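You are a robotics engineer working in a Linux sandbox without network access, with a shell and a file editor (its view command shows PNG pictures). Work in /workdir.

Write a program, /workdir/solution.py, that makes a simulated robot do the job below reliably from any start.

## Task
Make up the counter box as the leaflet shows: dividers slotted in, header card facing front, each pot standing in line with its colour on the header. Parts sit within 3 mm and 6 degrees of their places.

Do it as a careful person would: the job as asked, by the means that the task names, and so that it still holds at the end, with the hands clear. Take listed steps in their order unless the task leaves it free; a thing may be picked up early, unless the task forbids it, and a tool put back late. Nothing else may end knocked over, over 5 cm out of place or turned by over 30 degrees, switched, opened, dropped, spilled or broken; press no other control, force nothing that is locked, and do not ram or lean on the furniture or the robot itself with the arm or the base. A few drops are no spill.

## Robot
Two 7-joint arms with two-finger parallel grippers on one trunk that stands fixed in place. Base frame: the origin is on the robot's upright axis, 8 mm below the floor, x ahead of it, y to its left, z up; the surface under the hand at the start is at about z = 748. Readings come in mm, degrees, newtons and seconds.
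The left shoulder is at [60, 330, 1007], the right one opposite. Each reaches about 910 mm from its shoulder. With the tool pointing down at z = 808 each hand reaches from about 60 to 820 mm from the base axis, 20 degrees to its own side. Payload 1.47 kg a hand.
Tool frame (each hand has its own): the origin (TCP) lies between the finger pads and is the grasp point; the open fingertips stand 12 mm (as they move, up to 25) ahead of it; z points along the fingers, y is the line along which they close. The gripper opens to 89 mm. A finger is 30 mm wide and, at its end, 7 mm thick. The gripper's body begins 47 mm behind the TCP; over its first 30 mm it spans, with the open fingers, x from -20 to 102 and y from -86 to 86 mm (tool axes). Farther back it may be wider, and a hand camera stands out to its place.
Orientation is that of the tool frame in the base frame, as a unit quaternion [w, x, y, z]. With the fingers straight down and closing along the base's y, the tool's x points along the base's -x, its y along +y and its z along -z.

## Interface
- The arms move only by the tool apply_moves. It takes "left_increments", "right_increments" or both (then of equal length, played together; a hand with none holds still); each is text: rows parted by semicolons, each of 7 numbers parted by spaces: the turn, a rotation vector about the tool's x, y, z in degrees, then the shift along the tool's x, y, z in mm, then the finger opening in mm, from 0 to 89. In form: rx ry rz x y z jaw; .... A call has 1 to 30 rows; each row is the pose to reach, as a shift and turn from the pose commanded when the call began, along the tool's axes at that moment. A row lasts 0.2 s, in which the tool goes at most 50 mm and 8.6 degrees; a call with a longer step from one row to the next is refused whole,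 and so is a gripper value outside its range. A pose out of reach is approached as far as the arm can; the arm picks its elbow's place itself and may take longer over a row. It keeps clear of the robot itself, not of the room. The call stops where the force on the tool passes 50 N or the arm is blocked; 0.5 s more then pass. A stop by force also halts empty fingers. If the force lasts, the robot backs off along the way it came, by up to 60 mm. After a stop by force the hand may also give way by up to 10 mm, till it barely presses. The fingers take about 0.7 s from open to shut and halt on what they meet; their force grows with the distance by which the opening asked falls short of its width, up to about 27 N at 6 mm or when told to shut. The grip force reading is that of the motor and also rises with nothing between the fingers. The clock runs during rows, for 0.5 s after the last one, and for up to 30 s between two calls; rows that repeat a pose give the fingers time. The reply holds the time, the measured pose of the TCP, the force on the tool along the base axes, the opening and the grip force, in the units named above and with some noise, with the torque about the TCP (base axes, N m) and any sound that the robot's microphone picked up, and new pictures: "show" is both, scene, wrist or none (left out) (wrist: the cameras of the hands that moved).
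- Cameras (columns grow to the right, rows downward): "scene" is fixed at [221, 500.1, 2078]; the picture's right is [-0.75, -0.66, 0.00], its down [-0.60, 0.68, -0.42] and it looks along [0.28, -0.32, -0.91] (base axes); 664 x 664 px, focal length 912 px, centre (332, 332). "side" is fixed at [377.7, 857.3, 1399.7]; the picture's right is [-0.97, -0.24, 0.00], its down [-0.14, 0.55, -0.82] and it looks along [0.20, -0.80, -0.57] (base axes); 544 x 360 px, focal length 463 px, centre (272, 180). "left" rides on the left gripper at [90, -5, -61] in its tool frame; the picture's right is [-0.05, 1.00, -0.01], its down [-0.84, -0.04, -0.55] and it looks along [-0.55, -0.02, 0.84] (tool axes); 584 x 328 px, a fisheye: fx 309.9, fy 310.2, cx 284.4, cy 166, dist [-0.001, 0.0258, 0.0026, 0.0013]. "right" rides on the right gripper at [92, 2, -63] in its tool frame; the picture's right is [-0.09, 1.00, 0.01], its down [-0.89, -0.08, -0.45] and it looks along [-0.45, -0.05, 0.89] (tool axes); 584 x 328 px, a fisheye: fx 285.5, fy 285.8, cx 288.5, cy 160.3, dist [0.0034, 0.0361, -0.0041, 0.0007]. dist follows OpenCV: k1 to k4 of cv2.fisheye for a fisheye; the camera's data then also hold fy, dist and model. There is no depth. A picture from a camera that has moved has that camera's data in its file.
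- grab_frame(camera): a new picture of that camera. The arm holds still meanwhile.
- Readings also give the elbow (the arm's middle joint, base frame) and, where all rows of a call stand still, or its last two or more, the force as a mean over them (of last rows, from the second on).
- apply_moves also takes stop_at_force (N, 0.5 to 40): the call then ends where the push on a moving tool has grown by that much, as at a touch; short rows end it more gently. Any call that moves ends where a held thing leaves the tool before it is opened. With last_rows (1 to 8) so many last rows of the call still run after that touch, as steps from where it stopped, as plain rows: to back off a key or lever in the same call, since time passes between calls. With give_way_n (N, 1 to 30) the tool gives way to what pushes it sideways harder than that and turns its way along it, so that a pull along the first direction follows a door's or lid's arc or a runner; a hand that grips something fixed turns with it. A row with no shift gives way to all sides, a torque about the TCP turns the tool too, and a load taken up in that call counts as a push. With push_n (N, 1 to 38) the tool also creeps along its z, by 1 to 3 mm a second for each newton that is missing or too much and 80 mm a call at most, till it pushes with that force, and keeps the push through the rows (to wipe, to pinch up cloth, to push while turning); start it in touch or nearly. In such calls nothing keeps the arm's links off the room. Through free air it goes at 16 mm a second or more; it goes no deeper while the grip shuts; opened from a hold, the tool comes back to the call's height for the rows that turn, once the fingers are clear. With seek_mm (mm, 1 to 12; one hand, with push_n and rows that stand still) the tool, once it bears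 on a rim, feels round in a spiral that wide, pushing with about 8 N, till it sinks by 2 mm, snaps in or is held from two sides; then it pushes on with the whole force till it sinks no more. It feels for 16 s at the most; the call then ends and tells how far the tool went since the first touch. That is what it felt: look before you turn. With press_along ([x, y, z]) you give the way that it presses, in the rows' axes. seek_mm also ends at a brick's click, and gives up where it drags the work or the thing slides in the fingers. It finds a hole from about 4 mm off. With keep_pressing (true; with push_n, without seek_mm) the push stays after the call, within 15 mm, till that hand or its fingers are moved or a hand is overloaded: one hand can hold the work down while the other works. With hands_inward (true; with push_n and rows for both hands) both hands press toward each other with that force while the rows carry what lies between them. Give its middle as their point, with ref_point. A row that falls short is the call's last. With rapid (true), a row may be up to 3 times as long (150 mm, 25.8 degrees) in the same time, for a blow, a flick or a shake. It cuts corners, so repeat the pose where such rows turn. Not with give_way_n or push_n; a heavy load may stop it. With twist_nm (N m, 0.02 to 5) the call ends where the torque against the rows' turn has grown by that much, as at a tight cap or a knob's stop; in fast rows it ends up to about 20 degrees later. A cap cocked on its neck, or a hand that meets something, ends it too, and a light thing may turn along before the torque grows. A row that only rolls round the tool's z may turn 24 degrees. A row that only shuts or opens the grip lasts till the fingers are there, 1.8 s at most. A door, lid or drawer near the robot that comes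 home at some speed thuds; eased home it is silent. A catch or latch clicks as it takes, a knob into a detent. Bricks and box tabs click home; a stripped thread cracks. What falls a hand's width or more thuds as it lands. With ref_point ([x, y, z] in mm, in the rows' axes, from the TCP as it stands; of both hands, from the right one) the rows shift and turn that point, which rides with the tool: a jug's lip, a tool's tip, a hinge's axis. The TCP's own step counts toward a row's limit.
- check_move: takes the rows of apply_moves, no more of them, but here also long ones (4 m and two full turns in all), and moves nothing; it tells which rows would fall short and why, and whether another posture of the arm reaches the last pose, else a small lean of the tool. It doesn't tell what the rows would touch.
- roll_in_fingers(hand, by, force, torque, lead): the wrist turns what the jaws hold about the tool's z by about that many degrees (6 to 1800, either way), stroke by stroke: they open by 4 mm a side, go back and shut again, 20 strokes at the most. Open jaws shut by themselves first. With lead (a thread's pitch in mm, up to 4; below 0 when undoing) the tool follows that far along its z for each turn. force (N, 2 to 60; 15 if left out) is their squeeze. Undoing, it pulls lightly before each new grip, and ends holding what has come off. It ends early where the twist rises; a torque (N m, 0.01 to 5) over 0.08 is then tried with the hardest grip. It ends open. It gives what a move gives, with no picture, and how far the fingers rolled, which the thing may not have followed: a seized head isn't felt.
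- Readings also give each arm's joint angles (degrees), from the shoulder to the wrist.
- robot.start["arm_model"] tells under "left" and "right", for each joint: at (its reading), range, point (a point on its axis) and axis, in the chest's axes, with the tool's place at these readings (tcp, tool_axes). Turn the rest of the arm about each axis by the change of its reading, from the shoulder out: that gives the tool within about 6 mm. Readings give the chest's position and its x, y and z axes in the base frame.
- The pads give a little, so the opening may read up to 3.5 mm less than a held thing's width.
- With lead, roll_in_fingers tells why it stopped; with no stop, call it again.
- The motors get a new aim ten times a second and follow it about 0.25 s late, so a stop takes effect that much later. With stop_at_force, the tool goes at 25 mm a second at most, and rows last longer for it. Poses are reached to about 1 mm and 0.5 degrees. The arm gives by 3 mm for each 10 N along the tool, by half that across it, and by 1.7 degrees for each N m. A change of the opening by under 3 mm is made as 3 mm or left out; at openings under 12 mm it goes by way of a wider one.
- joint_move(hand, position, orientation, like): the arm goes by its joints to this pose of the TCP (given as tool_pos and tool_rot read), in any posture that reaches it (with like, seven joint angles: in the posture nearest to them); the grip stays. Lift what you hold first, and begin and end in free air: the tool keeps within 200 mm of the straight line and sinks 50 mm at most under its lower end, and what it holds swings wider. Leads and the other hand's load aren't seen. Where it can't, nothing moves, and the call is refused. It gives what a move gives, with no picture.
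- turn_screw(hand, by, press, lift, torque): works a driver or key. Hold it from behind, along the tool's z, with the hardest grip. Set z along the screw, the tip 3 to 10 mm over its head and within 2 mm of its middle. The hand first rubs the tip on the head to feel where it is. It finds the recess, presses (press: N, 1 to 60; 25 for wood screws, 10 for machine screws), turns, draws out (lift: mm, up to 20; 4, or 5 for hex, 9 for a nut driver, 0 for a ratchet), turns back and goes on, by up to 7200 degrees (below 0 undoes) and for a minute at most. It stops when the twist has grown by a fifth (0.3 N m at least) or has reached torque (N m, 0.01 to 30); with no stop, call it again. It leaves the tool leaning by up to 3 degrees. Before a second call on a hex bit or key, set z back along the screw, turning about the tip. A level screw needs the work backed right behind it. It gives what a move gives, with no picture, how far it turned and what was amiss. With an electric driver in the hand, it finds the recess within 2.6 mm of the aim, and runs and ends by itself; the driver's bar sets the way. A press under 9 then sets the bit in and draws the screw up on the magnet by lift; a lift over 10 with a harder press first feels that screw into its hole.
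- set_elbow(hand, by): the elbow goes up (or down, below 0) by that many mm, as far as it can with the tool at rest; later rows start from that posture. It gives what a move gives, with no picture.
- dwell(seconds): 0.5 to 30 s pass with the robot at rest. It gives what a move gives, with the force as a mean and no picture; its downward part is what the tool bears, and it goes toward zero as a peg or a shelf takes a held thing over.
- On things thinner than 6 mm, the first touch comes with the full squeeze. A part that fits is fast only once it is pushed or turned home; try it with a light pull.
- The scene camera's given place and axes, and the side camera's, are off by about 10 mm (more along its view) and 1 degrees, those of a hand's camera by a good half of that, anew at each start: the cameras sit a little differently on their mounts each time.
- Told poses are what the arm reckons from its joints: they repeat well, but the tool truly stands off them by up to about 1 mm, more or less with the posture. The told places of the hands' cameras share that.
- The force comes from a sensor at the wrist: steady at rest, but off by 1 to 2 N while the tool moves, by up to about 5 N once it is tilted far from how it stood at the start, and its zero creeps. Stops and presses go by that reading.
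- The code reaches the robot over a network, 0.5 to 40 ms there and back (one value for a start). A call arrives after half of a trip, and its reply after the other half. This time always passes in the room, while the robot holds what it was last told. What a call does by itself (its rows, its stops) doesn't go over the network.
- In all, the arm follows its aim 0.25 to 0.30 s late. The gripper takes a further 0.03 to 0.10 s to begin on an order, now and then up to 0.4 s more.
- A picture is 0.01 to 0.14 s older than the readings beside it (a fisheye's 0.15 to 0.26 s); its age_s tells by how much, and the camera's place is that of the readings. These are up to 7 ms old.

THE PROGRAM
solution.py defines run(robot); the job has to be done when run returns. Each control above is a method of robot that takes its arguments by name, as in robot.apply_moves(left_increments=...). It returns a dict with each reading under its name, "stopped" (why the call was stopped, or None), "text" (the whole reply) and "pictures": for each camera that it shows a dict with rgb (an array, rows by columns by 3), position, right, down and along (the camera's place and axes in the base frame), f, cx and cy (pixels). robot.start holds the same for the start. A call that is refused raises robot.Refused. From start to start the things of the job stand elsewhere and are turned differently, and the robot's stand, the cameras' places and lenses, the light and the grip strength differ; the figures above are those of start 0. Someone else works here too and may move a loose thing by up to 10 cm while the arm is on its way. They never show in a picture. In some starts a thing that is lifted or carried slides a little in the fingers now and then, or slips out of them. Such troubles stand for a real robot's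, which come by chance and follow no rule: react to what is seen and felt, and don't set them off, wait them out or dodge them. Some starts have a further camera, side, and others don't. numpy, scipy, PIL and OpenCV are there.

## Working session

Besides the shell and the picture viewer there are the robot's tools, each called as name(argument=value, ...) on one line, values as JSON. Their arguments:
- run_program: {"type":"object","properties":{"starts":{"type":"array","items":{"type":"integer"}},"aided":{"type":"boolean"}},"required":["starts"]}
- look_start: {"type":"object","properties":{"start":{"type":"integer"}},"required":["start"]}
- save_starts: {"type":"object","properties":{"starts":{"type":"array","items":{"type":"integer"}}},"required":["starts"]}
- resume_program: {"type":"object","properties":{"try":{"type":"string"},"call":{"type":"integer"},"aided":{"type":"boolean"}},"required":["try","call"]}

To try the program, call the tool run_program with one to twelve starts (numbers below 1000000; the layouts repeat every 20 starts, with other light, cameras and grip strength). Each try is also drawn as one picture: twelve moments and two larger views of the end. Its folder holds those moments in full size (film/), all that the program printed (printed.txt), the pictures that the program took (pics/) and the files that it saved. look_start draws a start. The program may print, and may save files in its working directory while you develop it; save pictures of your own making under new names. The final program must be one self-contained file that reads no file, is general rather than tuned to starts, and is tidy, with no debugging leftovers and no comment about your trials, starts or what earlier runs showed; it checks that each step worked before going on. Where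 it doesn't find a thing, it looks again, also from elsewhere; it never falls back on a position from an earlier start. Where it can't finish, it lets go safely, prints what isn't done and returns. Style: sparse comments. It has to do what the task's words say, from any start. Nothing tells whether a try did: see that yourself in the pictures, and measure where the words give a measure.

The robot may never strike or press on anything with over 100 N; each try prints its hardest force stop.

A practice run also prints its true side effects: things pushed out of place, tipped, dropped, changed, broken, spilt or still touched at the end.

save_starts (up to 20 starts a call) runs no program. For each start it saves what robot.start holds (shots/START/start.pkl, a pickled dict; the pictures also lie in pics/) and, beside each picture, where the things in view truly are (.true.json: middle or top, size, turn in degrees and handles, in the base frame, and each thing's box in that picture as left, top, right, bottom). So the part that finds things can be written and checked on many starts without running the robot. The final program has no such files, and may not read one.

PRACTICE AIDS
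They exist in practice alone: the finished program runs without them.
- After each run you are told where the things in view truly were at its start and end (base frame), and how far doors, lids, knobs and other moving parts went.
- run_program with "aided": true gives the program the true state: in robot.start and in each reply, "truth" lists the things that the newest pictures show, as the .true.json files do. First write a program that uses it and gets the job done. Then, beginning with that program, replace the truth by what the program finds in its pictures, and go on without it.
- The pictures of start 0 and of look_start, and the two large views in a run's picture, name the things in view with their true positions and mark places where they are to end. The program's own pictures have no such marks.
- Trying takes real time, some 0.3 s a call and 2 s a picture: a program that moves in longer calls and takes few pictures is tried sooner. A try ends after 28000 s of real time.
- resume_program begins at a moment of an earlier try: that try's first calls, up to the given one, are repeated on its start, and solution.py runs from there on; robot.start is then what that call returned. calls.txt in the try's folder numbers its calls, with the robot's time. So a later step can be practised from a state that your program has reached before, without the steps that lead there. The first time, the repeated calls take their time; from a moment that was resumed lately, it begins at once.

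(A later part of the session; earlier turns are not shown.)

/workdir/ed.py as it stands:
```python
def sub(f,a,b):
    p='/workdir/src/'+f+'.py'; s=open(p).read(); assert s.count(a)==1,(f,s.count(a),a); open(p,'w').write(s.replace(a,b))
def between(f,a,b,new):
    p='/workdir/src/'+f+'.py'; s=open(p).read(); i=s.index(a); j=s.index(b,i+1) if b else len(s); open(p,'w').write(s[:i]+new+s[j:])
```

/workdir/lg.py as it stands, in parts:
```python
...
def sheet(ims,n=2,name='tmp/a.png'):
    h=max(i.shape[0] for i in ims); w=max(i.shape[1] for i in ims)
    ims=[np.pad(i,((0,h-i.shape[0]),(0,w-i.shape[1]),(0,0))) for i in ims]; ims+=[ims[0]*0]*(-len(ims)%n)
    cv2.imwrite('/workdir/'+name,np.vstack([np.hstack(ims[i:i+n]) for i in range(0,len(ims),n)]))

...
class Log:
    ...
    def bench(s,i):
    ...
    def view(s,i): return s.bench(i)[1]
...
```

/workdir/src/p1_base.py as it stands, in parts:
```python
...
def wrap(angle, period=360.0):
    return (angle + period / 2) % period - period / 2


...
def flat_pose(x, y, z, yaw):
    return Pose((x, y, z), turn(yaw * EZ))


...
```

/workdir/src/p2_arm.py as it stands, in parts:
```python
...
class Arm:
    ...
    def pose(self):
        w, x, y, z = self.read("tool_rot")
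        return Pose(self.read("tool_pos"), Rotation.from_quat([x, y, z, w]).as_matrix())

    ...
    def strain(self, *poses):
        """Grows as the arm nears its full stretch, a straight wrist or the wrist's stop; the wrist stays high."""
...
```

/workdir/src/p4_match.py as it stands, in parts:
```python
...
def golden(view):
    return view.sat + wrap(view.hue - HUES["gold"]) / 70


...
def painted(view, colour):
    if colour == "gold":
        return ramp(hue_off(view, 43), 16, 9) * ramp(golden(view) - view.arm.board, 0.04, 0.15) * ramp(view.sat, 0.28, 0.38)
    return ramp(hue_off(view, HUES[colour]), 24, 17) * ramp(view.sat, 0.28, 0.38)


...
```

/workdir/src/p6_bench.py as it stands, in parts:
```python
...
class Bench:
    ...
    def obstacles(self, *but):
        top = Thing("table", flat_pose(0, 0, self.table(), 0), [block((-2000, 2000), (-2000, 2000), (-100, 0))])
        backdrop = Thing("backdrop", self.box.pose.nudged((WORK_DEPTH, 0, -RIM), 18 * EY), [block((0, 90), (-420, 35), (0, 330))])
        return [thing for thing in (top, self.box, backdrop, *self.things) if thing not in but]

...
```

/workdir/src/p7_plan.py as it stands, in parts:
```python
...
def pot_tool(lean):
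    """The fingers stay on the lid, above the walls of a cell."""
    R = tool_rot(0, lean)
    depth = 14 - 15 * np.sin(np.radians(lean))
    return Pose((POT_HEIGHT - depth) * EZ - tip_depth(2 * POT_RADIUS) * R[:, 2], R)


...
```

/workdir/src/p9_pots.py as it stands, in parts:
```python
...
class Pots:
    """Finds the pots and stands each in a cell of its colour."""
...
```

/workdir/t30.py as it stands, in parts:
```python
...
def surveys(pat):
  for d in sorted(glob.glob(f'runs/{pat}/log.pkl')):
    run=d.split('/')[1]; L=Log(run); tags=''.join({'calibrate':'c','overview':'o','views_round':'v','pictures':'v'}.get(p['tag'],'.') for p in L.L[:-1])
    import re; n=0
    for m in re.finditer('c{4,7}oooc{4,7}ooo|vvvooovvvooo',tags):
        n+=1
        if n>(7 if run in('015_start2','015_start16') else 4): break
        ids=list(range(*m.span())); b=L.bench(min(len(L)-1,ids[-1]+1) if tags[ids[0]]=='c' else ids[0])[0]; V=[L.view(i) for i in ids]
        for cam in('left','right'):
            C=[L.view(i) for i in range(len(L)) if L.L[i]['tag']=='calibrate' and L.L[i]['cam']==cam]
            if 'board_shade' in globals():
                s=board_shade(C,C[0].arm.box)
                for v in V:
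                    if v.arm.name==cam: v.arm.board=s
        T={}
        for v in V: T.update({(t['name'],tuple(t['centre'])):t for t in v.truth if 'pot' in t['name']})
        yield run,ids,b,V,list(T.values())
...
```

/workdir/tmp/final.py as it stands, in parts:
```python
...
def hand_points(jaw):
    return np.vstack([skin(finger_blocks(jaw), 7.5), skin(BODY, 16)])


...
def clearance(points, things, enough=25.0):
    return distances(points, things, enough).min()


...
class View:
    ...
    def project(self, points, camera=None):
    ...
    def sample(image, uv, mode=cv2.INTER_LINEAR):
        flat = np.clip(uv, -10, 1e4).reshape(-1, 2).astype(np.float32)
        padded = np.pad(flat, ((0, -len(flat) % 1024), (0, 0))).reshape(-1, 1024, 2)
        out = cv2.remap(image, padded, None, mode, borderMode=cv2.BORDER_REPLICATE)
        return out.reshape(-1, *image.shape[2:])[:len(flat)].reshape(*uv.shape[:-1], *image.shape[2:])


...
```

```bash
cd /workdir && grep -n "gold" runs/022_start126/out.txt | cut -c1-150 | head -30; sed -n '/TEST drop header/,/cannot be set/p' runs/022_start126/out.txt | grep -v "views_round\|overview\|placed\|lock\|rack " | cut -c1-190; echo; grep -B6 -A8 thud runs/022_start111/out.txt | cut -c1-170;  sed -n '/TEST drop header/,$p' runs/022_start111/out.txt | grep "match\|upturned\|TROUBLE" | cut -c1-120 | head -40
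```

```text
138:  pot right gold pot [26.5 53. ]
147:      placed gold pot [ 0.63 -0.35  0.  ]
148:  pot right gold pot [-26.5  53. ]
157:      placed gold pot [-0.01 -1.18  0.  ]
248:      placed gold pot [ 0.5  -0.91  0.  ] [0.76 0.25 0.  ] [ 0.67 -0.4   0.  ]
249:      placed gold pot [ 0.25 -1.36  0.  ] [-0.02  0.44  0.  ] [-0.28 -0.64  0.  ]
323:      placed gold pot [ 7.01 -7.01  0.  ] [ 7.01 -6.54  0.  ] [ 7.01 -6.97  0.  ]
324:      placed gold pot [ 0.57 -0.48  0.  ] [0.92 0.31 0.  ] [ 0.55 -0.29  0.  ]
331:TROUBLE the gold pot cannot be set straight
352:      placed gold pot [ 7.01 -7.01  0.  ] [ 6.48 -6.78  0.  ] [ 7.01 -6.92  0.  ]
353:      placed gold pot [ 0.54 -0.51  0.  ] [0.8 0.4 0. ] [ 0.51 -0.38  0.  ]
360:TROUBLE the gold pot cannot be set straight
383:      placed gold pot [ 0.39 -0.39  0.  ] [0.84 0.42 0.  ] [ 0.48 -0.4   0.  ]
384:      placed gold pot [ 7.01 -7.01  0.  ] [ 7.01 -6.47  0.  ] [ 7.01 -6.65  0.  ]
391:TROUBLE the gold pot cannot be set straight
392:Stopped: the gold pot cannot be set straight. Not done: the last check of the pots.
TEST drop header card 4 21
TROUBLE the header card slipped out of the fingers
   TRUE new header card [901.  53. 757.] yaw -66.0 tilt 101 [744.0, 770.0] in box [287. 241. -35.]
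      card header card [902.  53. 757.] 101 0.31
      ways [ 1761.6 -1092.9   277.9 -1092.9]
   rescue: card at [902.  53. 757.] 114 101
   rescue plan left 8.6 tips [97. -5. 17.] z [ 0.69  0.3  -0.66] (-30, 26, 3)
   pic 113 pick_up l call 556 t 802.1 [49, 58, -37, 82, -29, 18, -4]
      hover [-0.41  0.53 -0.06]
   gripped l t 807.5 F [-2.0, 4.1, 4.1] gap 11.6 slack 65 [43, 65, -36, 73, -28, 18, -5] 
   lifted l t 810.0 F [-1.8, 4.3, 4.0] gap 3.6 slack 71 [43, 59, -35, 75, -29, 20, -8] 
   show plan left 3.8 z [-0. -1.  0.] yaw 0 card up [-0. -1.  0.] 90
   showing l t 816.0 F [-5.0, -0.5, -1.1] gap 2.9 slack 392 [-6, 7, 9, 149, 91, 87, -67] 
   pic 114 inspect r call 564 t 820.4 [-3, -12, 36, 114, 12, 51, -11]
   TRUE hold header card [ 0.3  0.1 -0.2] tilt 90
   pic 115 inspect r call 566 t 823.0 [12, -15, -7, 137, 72, 63, -114]
   TRUE hold header card [ 0.3  0.1 -0.2] tilt 90
   pic 116 inspect r call 568 t 827.7 [7, 23, 20, 71, 6, 92, 66]
   TRUE hold header card [ 0.3  0.1 -0.2] tilt 90
      measure 2.5 0.27 [ 0.23  1.5  -1.03] [0.44 0.49 0.31]
      ways [  523.1 -1074.9   523.1 -1084.3]
   taken over r t 838.0 F [0.5, -0.5, 0.5] gap 2.9 slack 159 [-23, 44, 33, 100, 54, 92, -45] 
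      tight way right 13.0 [np.float64(-13.3), np.float64(-13.1), np.float64(-10.5), np.float64(-4.7), np.float64(-5.0), np.float64(-10.4), np.float64(-37.7)]
   pic 117 slot_in r call 582 t 861.9 [-19, 25, 29, 91, 19, 60, 93]
   TRUE hold header card [1.  0.6 0. ] tilt 2
   pic 118 watch l call 583 t 854.9 [2, -16, 35, 131, 22, 39, 153]
   TRUE hold header card [1.  0.6 0. ] tilt 2
      measure 1 0.38 [-1.2   0.   -0.59] [ 0.   -1.84  0.  ]
   inserted 0.0 -0.9 r t 872.4 F [0.0, -0.4, 4.5] gap 2.9 slack 134 [-16, 31, 27, 97, 18, 49, 90] 
   pic 119 watch l call 594 t 854.9 [2, -16, 35, 131, 22, 39, 153]
      seated 0.67 [-0.   -0.   -1.25] 0.0
TROUBLE the gold pot cannot be set straight

   pic 96 sight l call 497 t 702.6 [46, 30, -30, 113, 14, -14, 6]
      rack header card 0.97 0.6
   plan header card left 8.5 off 20.0 lean -30.0 tip 24 36 [65, 40, 56, 64]
   pic 97 take l call 500 t 707.5 [-7, 50, 23, 74, 20, 20, -108]
      hover 0.5 [ 0. -3.  0.] -0.5
   drawn l t 716.1 F [-0.2, -0.3, 0.2] gap 2.9 slack 60 [-6, 48, 20, 72, 18, 34, -99] 
   ## call 508 apply_moves 722.5  {'heard': 'thud'}
TEST drop header card 7 15
TROUBLE the header card slipped out of the fingers
   pic 98 views_round l call 514 t 731.3 [-27, 21, 39, 118, 65, 43, -120]
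   TRUE new header card [782. 108. 756.] yaw -84.0 tilt 90 [737.0, 775.0] in box [138. 138. -30.]
   pic 99 views_round l call 518 t 737.1 [9, 15, 27, 111, -29, 29, 37]
   pic 100 views_round l call 521 t 740.6 [82, 55, -39, 68, -26, 72, 106]
   pic 101 overview l call 525 t 745.0 [41, 15, -24, 114, -48, 4, 60]
   pic 102 overview l call 528 t 748.2 [-19, 4, 24, 122, -13, 15, 14]
TROUBLE the header card slipped out of the fingers
      match gold 4 [(2160, 0.39), (2050, 0.46)] [612.  41. 773.] 0
      match gold 4 [(2162, 0.39), (1947, 0.43)] [612.  41. 773.] 0
      match gold 4 [(2147, 0.39), (1894, 0.42)] [606.  38. 773.] 0
      match gold 4 [(2162, 0.39), (1922, 0.42)] [610.  41. 773.] 0
      upturned [ 815. -401.  795.] 0.16
      upturned [ 535. -475.  795.] 0.11
      upturned [ 815. -375.  795.] 0.17
      upturned [ 817. -331.  795.] 0.18
      upturned [ 564. -446.  795.] 0.08
      match gold 4 [(2160, 0.39), (2050, 0.46)] [612.  41. 773.] 0
      match gold 4 [(2162, 0.39), (1947, 0.43)] [612.  41. 773.] 0
      match gold 4 [(2147, 0.39), (1894, 0.42)] [606.  38. 773.] 0
      match gold 4 [(2162, 0.39), (1922, 0.42)] [610.  41. 773.] 0
      match gold 4 [(-4099, -0.76), (462, 0.1)] [667.  29. 828.] 22
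      upturned [ 815. -410.  795.] 0.14
      upturned [ 538. -477.  795.] 0.11
      upturned [ 816. -359.  795.] 0.15
      upturned [ 818. -341.  795.] 0.15
      upturned [ 632. -502.  795.] 0.1
      match gold 4 [(2160, 0.39), (2089, 0.46)] [612.  41. 773.] 0
      match gold 4 [(2162, 0.39), (1944, 0.42)] [612.  41. 773.] 0
      match gold 4 [(2146, 0.39), (1894, 0.41)] [606.  38. 773.] 0
      match gold 4 [(2145, 0.39), (1794, 0.39)] [606.  38. 773.] 0
      match gold 4 [(2162, 0.39), (1922, 0.42)] [610.  41. 773.] 0
      upturned [ 816. -380.  795.] 0.14
      upturned [ 818. -342.  795.] 0.16
      upturned [ 824. -161.  795.] 0.14
TROUBLE not all pots are in the box
      match gold 4 [(3817, 0.69), (3711, 0.8)] [662.  33. 773.] 0
      match gold 4 [(1981, 0.36), (1895, 0.42)] [613.  37. 773.] 0
      match gold 4 [(1982, 0.36), (1823, 0.41)] [613.  37. 773.] 0
      match gold 4 [(3158, 0.6), (341, 0.08)] [664.  28. 773.] 0
      match gold 4 [(1982, 0.36), (1598, 0.35)] [613.  37. 773.] 0
      match gold 4 [(-768, -0.72), (-778, -1.66)] [707. -41. 773.] 0
      upturned [ 532. -476.  795.] 0.13
      upturned [ 815. -402.  795.] 0.16
      upturned [ 816. -353.  795.] 0.18
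      upturned [ 819. -321.  795.] 0.15
      match gold 4 [(1981, 0.36), (1876, 0.42)] [613.  37. 773.] 0
```

```bash
cd /workdir && sed -n '/inserted 0.0 -0.2 l\|taken over/,$p' runs/022_start111/out.txt | grep -v "match\|upturned\|lock" | tail -62 | head -30 | cut -c1-100; cat > t36.py <<'E'
from lg import *
L=Log('022_start126'); i=len(L)-1; b,v=L.bench(i); P=Pots(b); P.order=list(HUES)
for p in P.all: print(p.name,b.box.pose.inv()(p.pose.p),p.pose.tilt)
pot=max([p for p in P.all if p.kind=='gold'],key=lambda p:-p.pose.p[0])
print([(t.name,b.box.pose.inv()(t.pose.p).round()) for t in b.things if t.blocks is not POT])
for a in b.arms:
  for lean in(5,15,25):
    tool=pot_tool(lean)
    print(a.name,lean,[(yaw,round(a.strain(q:=flat_pose(*pot.pose.p,b.box.pose.yaw+yaw)@tool),1),min((round(float(clearance(q(hand_points(44)),[t])),1),t.name[:6]) for t in b.obstacles(pot,b.box))) for yaw in(-135,-90,-45,0,45,90,135)])
E
python t36.py | sed 's/np.float64//g'
```

```text
      measure 2.5 0.26 [ 1.62  0.28 -2.27] [0.08 0.39 0.03]
      ways [ 567.3 -936.2  445.4 -936.2]
   taken over l t 1050.6 F [0.4, -0.3, 0.5] gap 2.9 slack 269 [-1, -9, 35, 130, 33, 33, -49] 
   pic 144 slot_in l call 714 t 1068.4 [5, 50, 29, 53, 6, 70, -73]
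   pic 145 watch r call 715 t 1066.2 [12, -20, 14, 151, 40, 18, 131]
      measure 1 0.3 [-1.14  0.    1.05] [-0.   -0.14  0.  ]
   inserted 0.0 -0.2 l t 1078.9 F [-1.6, 0.5, 5.6] gap 3.1 slack 40 [4, 53, 28, 63, 7, 57, -78] 
   pic 146 watch r call 726 t 1066.2 [12, -20, 14, 151, 40, 18, 131]
      seated 0.65 [-0.   0.  -0.5] 0.4
TROUBLE not all pots are in the box
   pic 147 views_round l call 732 t 1091.1 [-42, 29, 57, 119, 54, 36, -114]
   pic 148 views_round l call 736 t 1096.9 [12, 14, 23, 111, -27, 30, 36]
   pic 149 views_round l call 739 t 1100.3 [81, 55, -39, 68, -26, 72, 105]
   pic 150 overview l call 743 t 1104.5 [41, 16, -24, 114, -46, 5, 58]
   pic 151 overview l call 746 t 1107.7 [-20, 4, 24, 122, -13, 15, 14]
   pic 152 overview l call 749 t 1110.5 [15, -20, 0, 139, -10, 33, 18]
   pic 153 views_round r call 754 t 1118.2 [89, 47, -45, 88, -33, 66, 112]
   pic 154 views_round r call 758 t 1123.0 [-7, 13, 36, 118, -37, 21, 40]
   pic 155 views_round r call 761 t 1128.2 [-23, 25, 29, 112, 69, 50, -124]
   pic 156 overview r call 765 t 1133.6 [55, 14, -42, 129, 5, -12, 7]
   pic 157 overview r call 768 t 1137.8 [-54, -5, 52, 133, 33, 6, -31]
   pic 158 overview r call 771 t 1141.0 [7, -30, 0, 151, -4, 26, 7]
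   pic 159 overview l call 776 t 1156.5 [7, 19, 2, 107, -52, 6, 55]
   pic 160 overview l call 779 t 1160.0 [29, 16, -33, 109, 25, 19, -19]
   pic 161 overview l call 782 t 1162.7 [4, -13, 0, 133, -3, 31, 6]
   pic 162 overview r call 787 t 1169.4 [16, 14, -12, 124, 0, -11, 4]
   pic 163 overview r call 790 t 1172.4 [23, 6, -34, 122, 42, 11, -44]
   pic 164 overview r call 793 t 1175.2 [-4, -23, 0, 145, 5, 23, -8]
   pic 165 overview l call 798 t 1191.1 [69, 16, -43, 117, -46, 6, 65]
   pic 166 overview l call 801 t 1195.5 [31, -3, -19, 130, -23, 15, 28]
red pot [-28.05 106.08 -41.7 ] 0.0
red pot [ 27.5  106.45 -41.7 ] 0.0
gold pot [ 27.29  53.3  -41.7 ] 0.0
gold pot [-19.78  43.79 -41.7 ] 0.0
green pot [-25.43   0.17 -41.7 ] 0.0
green pot [ 26.85  -1.98 -41.7 ] 0.0
blue pot [-27.07 -52.92 -41.7 ] 0.0
blue pot [ 26.7  -52.65 -41.7 ] 0.0
purple pot [  27.67 -104.23  -41.7 ] 0.0
purple pot [ -26.33 -105.28  -41.7 ] 0.0
[('rack', array([231., 202., -42.])), ('header card', array([ 60.,   0., -42.])), ('rack', array([ 133., -269.,  -42.])), ('short divider', array([ -0.,  79., -42.])), ('short divider', array([ -0.,  26., -42.])), ('short divider', array([ -0., -27., -42.])), ('short divider', array([ -0., -80., -41.])), ('rack', array([132.,   1., -42.])), ('long divider', array([ -0.,   1., -41.]))]
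left 5 [(-135, (1.2), (1.5, 'green ')), (-90, 0.0, (-3.4, 'gold p')), (-45, 0.0, (-4.8, 'green ')), (0, 0.0, (-4.3, 'green ')), (45, (0.5), (0.6, 'green ')), (90, (2.4), (-2.0, 'gold p')), (135, inf, (-5.2, 'green '))]
left 15 [(-135, (2.0), (-1.0, 'header')), (-90, 0.0, (-3.7, 'gold p')), (-45, 0.0, (-4.5, 'green ')), (0, 0.0, (-4.3, 'green ')), (45, (0.5), (-0.4, 'green ')), (90, inf, (-1.4, 'gold p')), (135, inf, (-5.5, 'green '))]
left 25 [(-135, (2.9), (-1.2, 'header')), (-90, (0.1), (-3.8, 'gold p')), (-45, 0.0, (-0.7, 'gold p')), (0, 0.0, (-4.3, 'green ')), (45, (0.6), (-1.1, 'green ')), (90, inf, (-0.7, 'gold p')), (135, inf, (-5.5, 'green '))]
right 5 [(-135, inf, (1.5, 'green ')), (-90, (1.2), (-3.4, 'gold p')), (-45, (0.3), (-4.8, 'green ')), (0, 0.0, (-4.3, 'green ')), (45, 0.0, (0.6, 'green ')), (90, (0.1), (-2.0, 'gold p')), (135, (1.0), (-5.2, 'green '))]
right 15 [(-135, inf, (-1.0, 'header')), (-90, (1.3), (-3.7, 'gold p')), (-45, (0.4), (-4.5, 'green ')), (0, 0.0, (-4.3, 'green ')), (45, 0.0, (-0.4, 'green ')), (90, (0.2), (-1.4, 'gold p')), (135, (1.1), (-5.5, 'green '))]
right 25 [(-135, inf, (-1.2, 'header')), (-90, (1.3), (-3.8, 'gold p')), (-45, (0.5), (-0.7, 'gold p')), (0, 0.0, (-4.3, 'green ')), (45, 0.0, (-1.1, 'green ')), (90, (0.3), (-0.7, 'gold p')), (135, (1.2), (-5.5, 'green '))]
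```

```bash
cd /workdir && cat > t36.py <<'E'
from t30 import *
for run,ids,b,V,T in surveys('022_start111'):
    if ids[0]==147:
        ims=[]
        for k in(0,1,2,6,7,8):
            v=V[k]; print(v.arm.name,v.arm.board); c=v.project(b.box.pose((0,53,10)))
            ims.append(cv2.resize(cv2.getRectSubPix(v.rgb[...,::-1].astype(np.uint8),(150,150),tuple(c)),None,fx=2,fy=2))
            for p in([609,38,802],[663,33,802]):
                uv=v.project(np.array([p],float)); print('  ',[float(v.sample(f,uv)[0].round(2)) for f in(v.hue,v.sat,v.value,golden(v))])
        for k in(0,1,2,6,7,8):
            v=V[k]; c=v.project(b.box.pose((0,53,10)))
            ims.append(cv2.resize(cv2.getRectSubPix(np.dstack([painted(v,'gold')*255]*3).astype(np.uint8),(150,150),tuple(c)),None,fx=2,fy=2))
        sheet(ims,6)
E
python t36.py
```

```text
left 0.53152025
   [39.380001068115234, 0.6499999761581421, 217.0500030517578, 0.6200000047683716]
   [39.95000076293945, 0.7599999904632568, 200.02000427246094, 0.7400000095367432]
left 0.53152025
   [39.79999923706055, 0.7400000095367432, 125.19000244140625, 0.7300000190734863]
   [39.08000183105469, 0.7300000190734863, 170.5, 0.699999988079071]
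left 0.53152025
   [40.83000183105469, 0.7900000214576721, 219.5399932861328, 0.7900000214576721]
   [40.7400016784668, 0.8199999928474426, 203.08999633789062, 0.8199999928474426]
right 0.4165969
   [38.54999923706055, 0.6399999856948853, 188.8699951171875, 0.6000000238418579]
   [38.88999938964844, 0.7099999785423279, 180.97000122070312, 0.6800000071525574]
right 0.4165969
   [37.31999969482422, 0.5799999833106995, 169.60000610351562, 0.5199999809265137]
   [37.52000045776367, 0.6200000047683716, 185.4600067138672, 0.5699999928474426]
right 0.4165969
   [37.709999084472656, 0.6600000262260437, 202.72000122070312, 0.6100000143051147]
   [38.599998474121094, 0.6899999976158142, 190.7100067138672, 0.6600000262260437]
```

View /workdir/tmp/a.png

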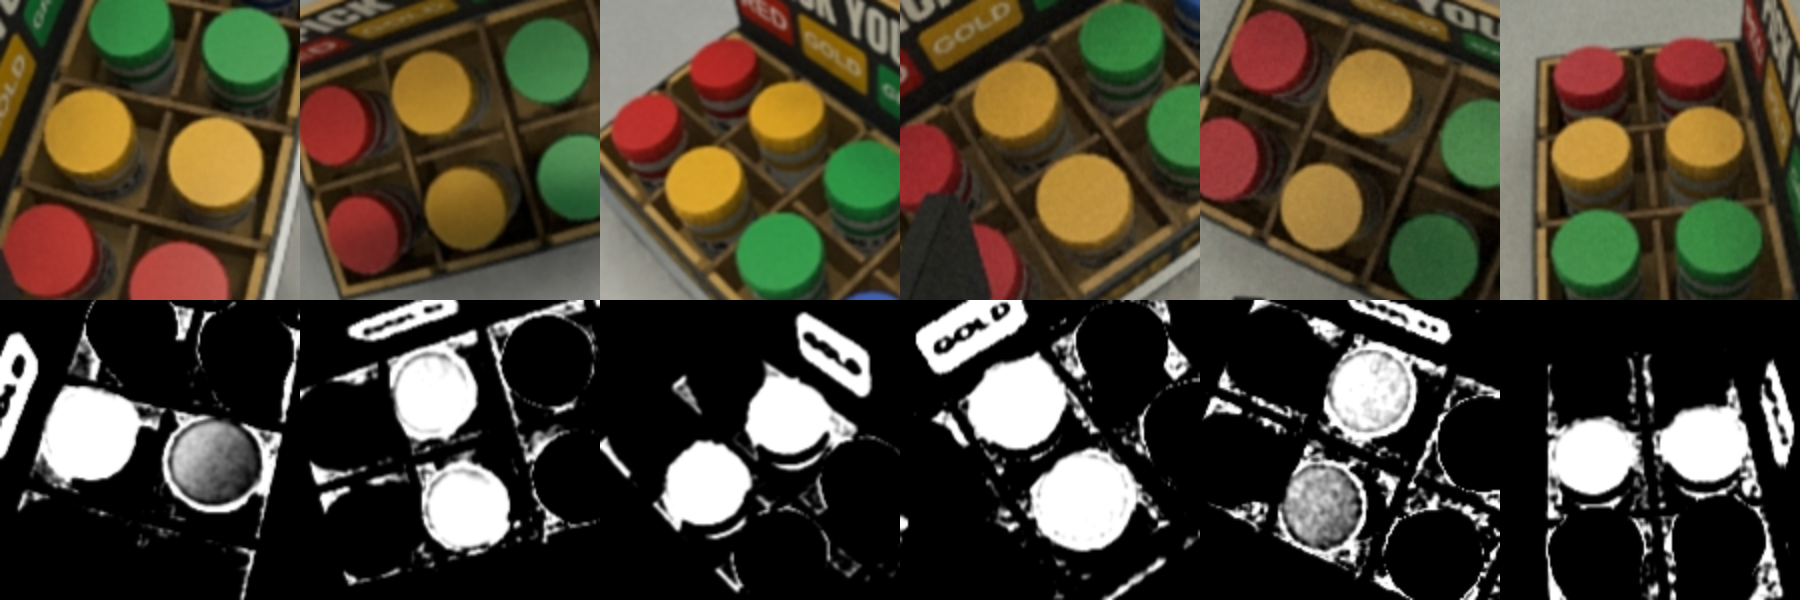

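```bash
cd /workdir && cat t23.py | head -30; cat t20.py; python - <<'E'
from ed import *
sub('p4_match',"""    return view.sat + wrap(view.hue - HUES["gold"]) / 70
""","""    return view.sat + wrap(view.hue - HUES["gold"]) / 70 + view.value / 1500
""")
E
sed -i "s/if n>(7 if run in('015_start2','015_start16') else 4): break/if n>(7 if run in('015_start2','022_start111') else 4): break/" t30.py
(timeout 560 python t30.py '022_start1[12][136]' > tmp/o1.txt &  timeout 560 python t30.py '021_start[12][01][79]' > tmp/o2.txt; wait); cat tmp/o1.txt tmp/o2.txt
```

```text
"""colours over many starts"""
from lg import *
import os
B=pickle.load(open('tmp/boxes.pkl','rb'))
ST=sorted(int(s) for s in os.listdir('shots') if os.path.exists(f'shots/{s}/start.pkl') and glob.glob(f'shots/{s}/pics/*.true.json'))
def setup(s):
    d,T=load(s); b=Bench(FR(d)); A={a.name:a for a in b.arms}
    V={n:View(p,A.get(n)) for n,p in d['pictures'].items()}
    table=np.median([t['centre'][2] for t in T if 'pot' in t['name']])-29
    return b,V,T,flat_pose(*B[s%20][:2],table+RIM,B[s%20][3])
if __name__=='__main__':
  S={}; print(len(ST))
  for s in ST:
    b,V,T,box=setup(s)
    for cam in('left','right'):
        v=V[cam]
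        def add(k,X):
            uv=v.project(np.array(X,float)); uv=uv[v.clear(uv)]
            if len(uv)>len(X)/3:
                h,sa,va=[v.sample(i,uv,cv2.INTER_NEAREST) for i in (v.hue,v.sat,v.value)]
                S.setdefault(k,[]).append([np.median((h+30)%360-30),np.median(sa),np.median(va),s])
        add('floor',box(lattice((-20,20),(-90,90),(-DEPTH,-DEPTH),step=10)))
        add('rim',box(np.vstack([lattice((x,x),(-120,120),(0,0),step=7) for x in(-52.5,52.5)])))
        for t in T:
            c=np.array(t['centre']); P=Pose(c,turn(t['yaw']*EZ))
            if 'pot' in t['name']: add(t['name'],c+[0,0,29]+7*circle(6))
            if 'long' in t['name']: add('long',P(lattice((-70,70),(-10,10),(-7,-7),step=7)))
            if 'short' in t['name']: add('short',P(lattice((-35,35),(-10,10),(-7,-7),step=7)))
            if 'head' in t['name']: add('black',P(lattice((-120,120),(0,0),(-35,-15),step=7)))
  for k,v in S.items():
"""stray cards in the logged pictures"""
from lg import *
ims=[]
def racks(b,L,i):
    R=[Pose(p,R) for n,p,R in L.L[i]['things'] if n=='rack']
    return [Thing('rack',P,rack_bars(k)) for P,k in zip(R,(HEADER,SHORT,LONG))]
cases=[]
for run in ('015_start12','015_start15','015_start17','015_start18'):
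    for l in open(f'runs/{run}/out.txt'):
        if l.startswith('DROPPED'): i=int(l.split()[3]); cases.append((run,' '.join(l.split()[1:3]),list(range(i,i+6)),np.array(l[l.index('[')+1:-2].split(),float)))
cases.append(('015_start2','header card',[178,179,180,184,185,186],np.array([780,90,790])))
for run,name,ids,at in cases:
    L=Log(run); b=L.bench(ids[0])[0]; V=[L.view(i) for i in ids]
    card=min([t for t in b.things if t.name==name],key=lambda t:np.linalg.norm((t.pose.p-at)[:2])); k=card.kind
    b.things+=racks(b,L,ids[0]); t0=time.time()
    for r,kk in zip(b.things[-3:],(HEADER,SHORT,LONG)):
        sl=[s for s in kk.slots for t in b.things if t.kind is kk and t is not card and np.linalg.norm(t.pose.p-r.pose(s*EY))<3]
        p,sh=edge_search(V[::2],r.pose,*rack_model(kk,sl),(12,12,0,0,0,6),[b.box,card]); print('   rack',round(sh,2),(r.pose.inv()@p).p[:2].round(1),end='')
        if sh>.25: r.pose=p
    print()
    m=CardMatch(V,k,b.obstacles(card)); t1=time.time()
    P,lk=m.search(card.pose,b.table()) or card.pose,0
    T=[t for i in ids for t in L.L[i]['truth'] if t['name']==name and clearance(np.array([t['centre']]),[u for u in b.things if u is not card and u.kind is k])>3][0]
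    G=[Pose(T['centre'],turn((T['yaw']+f)*EZ)@turn(s*T['tilt']*EX)).nudged(-k.middle) for s in(1,-1) for f in(0,180)]
    G,lg_=m.best(G,(2,2,2,2,2,2),k.middle,1.5); print('   at truth',round(lg_,2),*m.sums(np.array([G.p,P.p]),np.array([G.R,P.R]),1.0),G(k.middle)-T['centre'],'lines',''.join('X' if np.abs(np.abs(G.inv()(np.array(l))[:,2]-k.height/2)-k.height/2).max()<5 and np.abs(G.inv()(np.array(l))[:,1]).max()<5 else '.' for l in m.lines(card.pose(k.middle),b.table())))
    print(run,name,round(lk,2),P(k.middle).round(1),round(P.yaw),round(P.tilt),'true',T['centre'],T['yaw'],T['tilt'],'%.1f %.1f s'%(t1-t0,time.time()-t1))
    ims.append(crop(V[1],P(m.rows[:,:3])))
sheet(ims,3)
022_start111 0 10  gold [0.94 0.92] false 0 3s 
022_start111 18 10  gold [0.91 0.93] false 0 3s 
022_start111 98 10  gold [0.57 0.75] false 0 6s 
022_start111 147 10  gold [0.54 0.72] false 0 7s 
022_start111 171 10  gold [0.57 0.74] false 0 7s 
022_start123 0 10  gold [0.88 0.92] false 0 3s 
022_start123 18 10  gold [0.89 0.93] false 0 3s 
022_start123 37 10  gold [0.88 0.93] false 0 3s 
022_start123 114 10  gold [0.78 0.83] false 0 6s 
022_start126 0 10  gold [0.92 0.95] false 0 3s 
022_start126 18 10  gold [0.92 0.93] false 0 3s 
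022_start126 95 10  gold [0.83 0.84] false 0 3s 
022_start126 123 10  gold [0.83 0.84] false 0 3s 
021_start107 0 10  gold [0.92 0.94] false 0 3s 
021_start107 53 10  gold [0.8  0.82] false 0.19 3s 
021_start107 88 10 [red 1 78/84] [gold 9 0/20]  gold [0.86 0.84] false 0 4s 
021_start109 0 10  gold [0.93 0.94] false 0 4s 
021_start109 51 10 [red 2 87/89]  gold [0.81 0.83] false 0 4s 
021_start117 0 10  gold [0.91 0.94] false 0 4s 
021_start117 57 10  gold [0.78 0.84] false 0 3s 
021_start119 0 10  gold [0.94 0.95] false 0 4s 
021_start119 51 10  gold [0.92 0.94] false 0 3s 
```

```bash
cd /workdir && grep -h -A3 "rescue drag" runs/022*/out.txt | cut -c1-190; python lg.py 022_start111 111 112 114 115; cp tmp/a.png tmp/b.png; python lg.py 022_start124 30 31 33 35; python - <<'E'
import cv2,numpy as np
a,b=cv2.imread('/workdir/tmp/a.png'),cv2.imread('/workdir/tmp/b.png'); cv2.imwrite('/workdir/tmp/a.png',cv2.resize(np.vstack([b,a]),None,fx=.8,fy=.8))
E
```

```text
   rescue drag left [782.39 109.12 782.69] [-4.33 39.76  0.  ]
   pressing l t 907.6 F [-0.4, 0.0, 2.0] gap 0.0 slack 49 [-1, 60, 22, 68, 8, 35, -58] 
   dragged l t 910.0 F [-0.2, -0.3, 0.2] gap 0.0 slack 61 [-6, 57, 23, 72, 8, 34, -62] 
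   pic 128 views_round l call 631 t 915.4 [-43, 42, 44, 95, 39, 44, -106]
--
   rescue drag left [782.89 108.69 783.53] [-2.22 19.88  0.  ]
   pressing l t 969.1 F [-0.4, -0.1, 2.0] gap 0.0 slack 48 [-1, 60, 22, 67, 7, 35, -58] 
   dragged l t 970.7 F [-0.2, -0.4, 0.3] gap 0.0 slack 54 [-3, 59, 23, 70, 7, 34, -60] 
   pic 134 views_round l call 664 t 976.0 [-41, 44, 45, 94, 37, 44, -104]
--
   rescue drag right [714.5  -25.51 780.7 ] [ -2.56 -19.84   0.  ]
   pressing r t 229.4 F [-0.1, -0.2, -1.0] gap 0.0 slack 57 [30, 55, -6, 71, -2, 40, 29] 
   dragged r t 231.5 F [-0.4, -0.2, -1.0] gap 0.0 slack 68 [29, 53, -6, 76, -2, 37, 28] 
   pic 36 views_round r call 156 t 237.5 [79, 43, -44, 95, -38, 61, 115]
```

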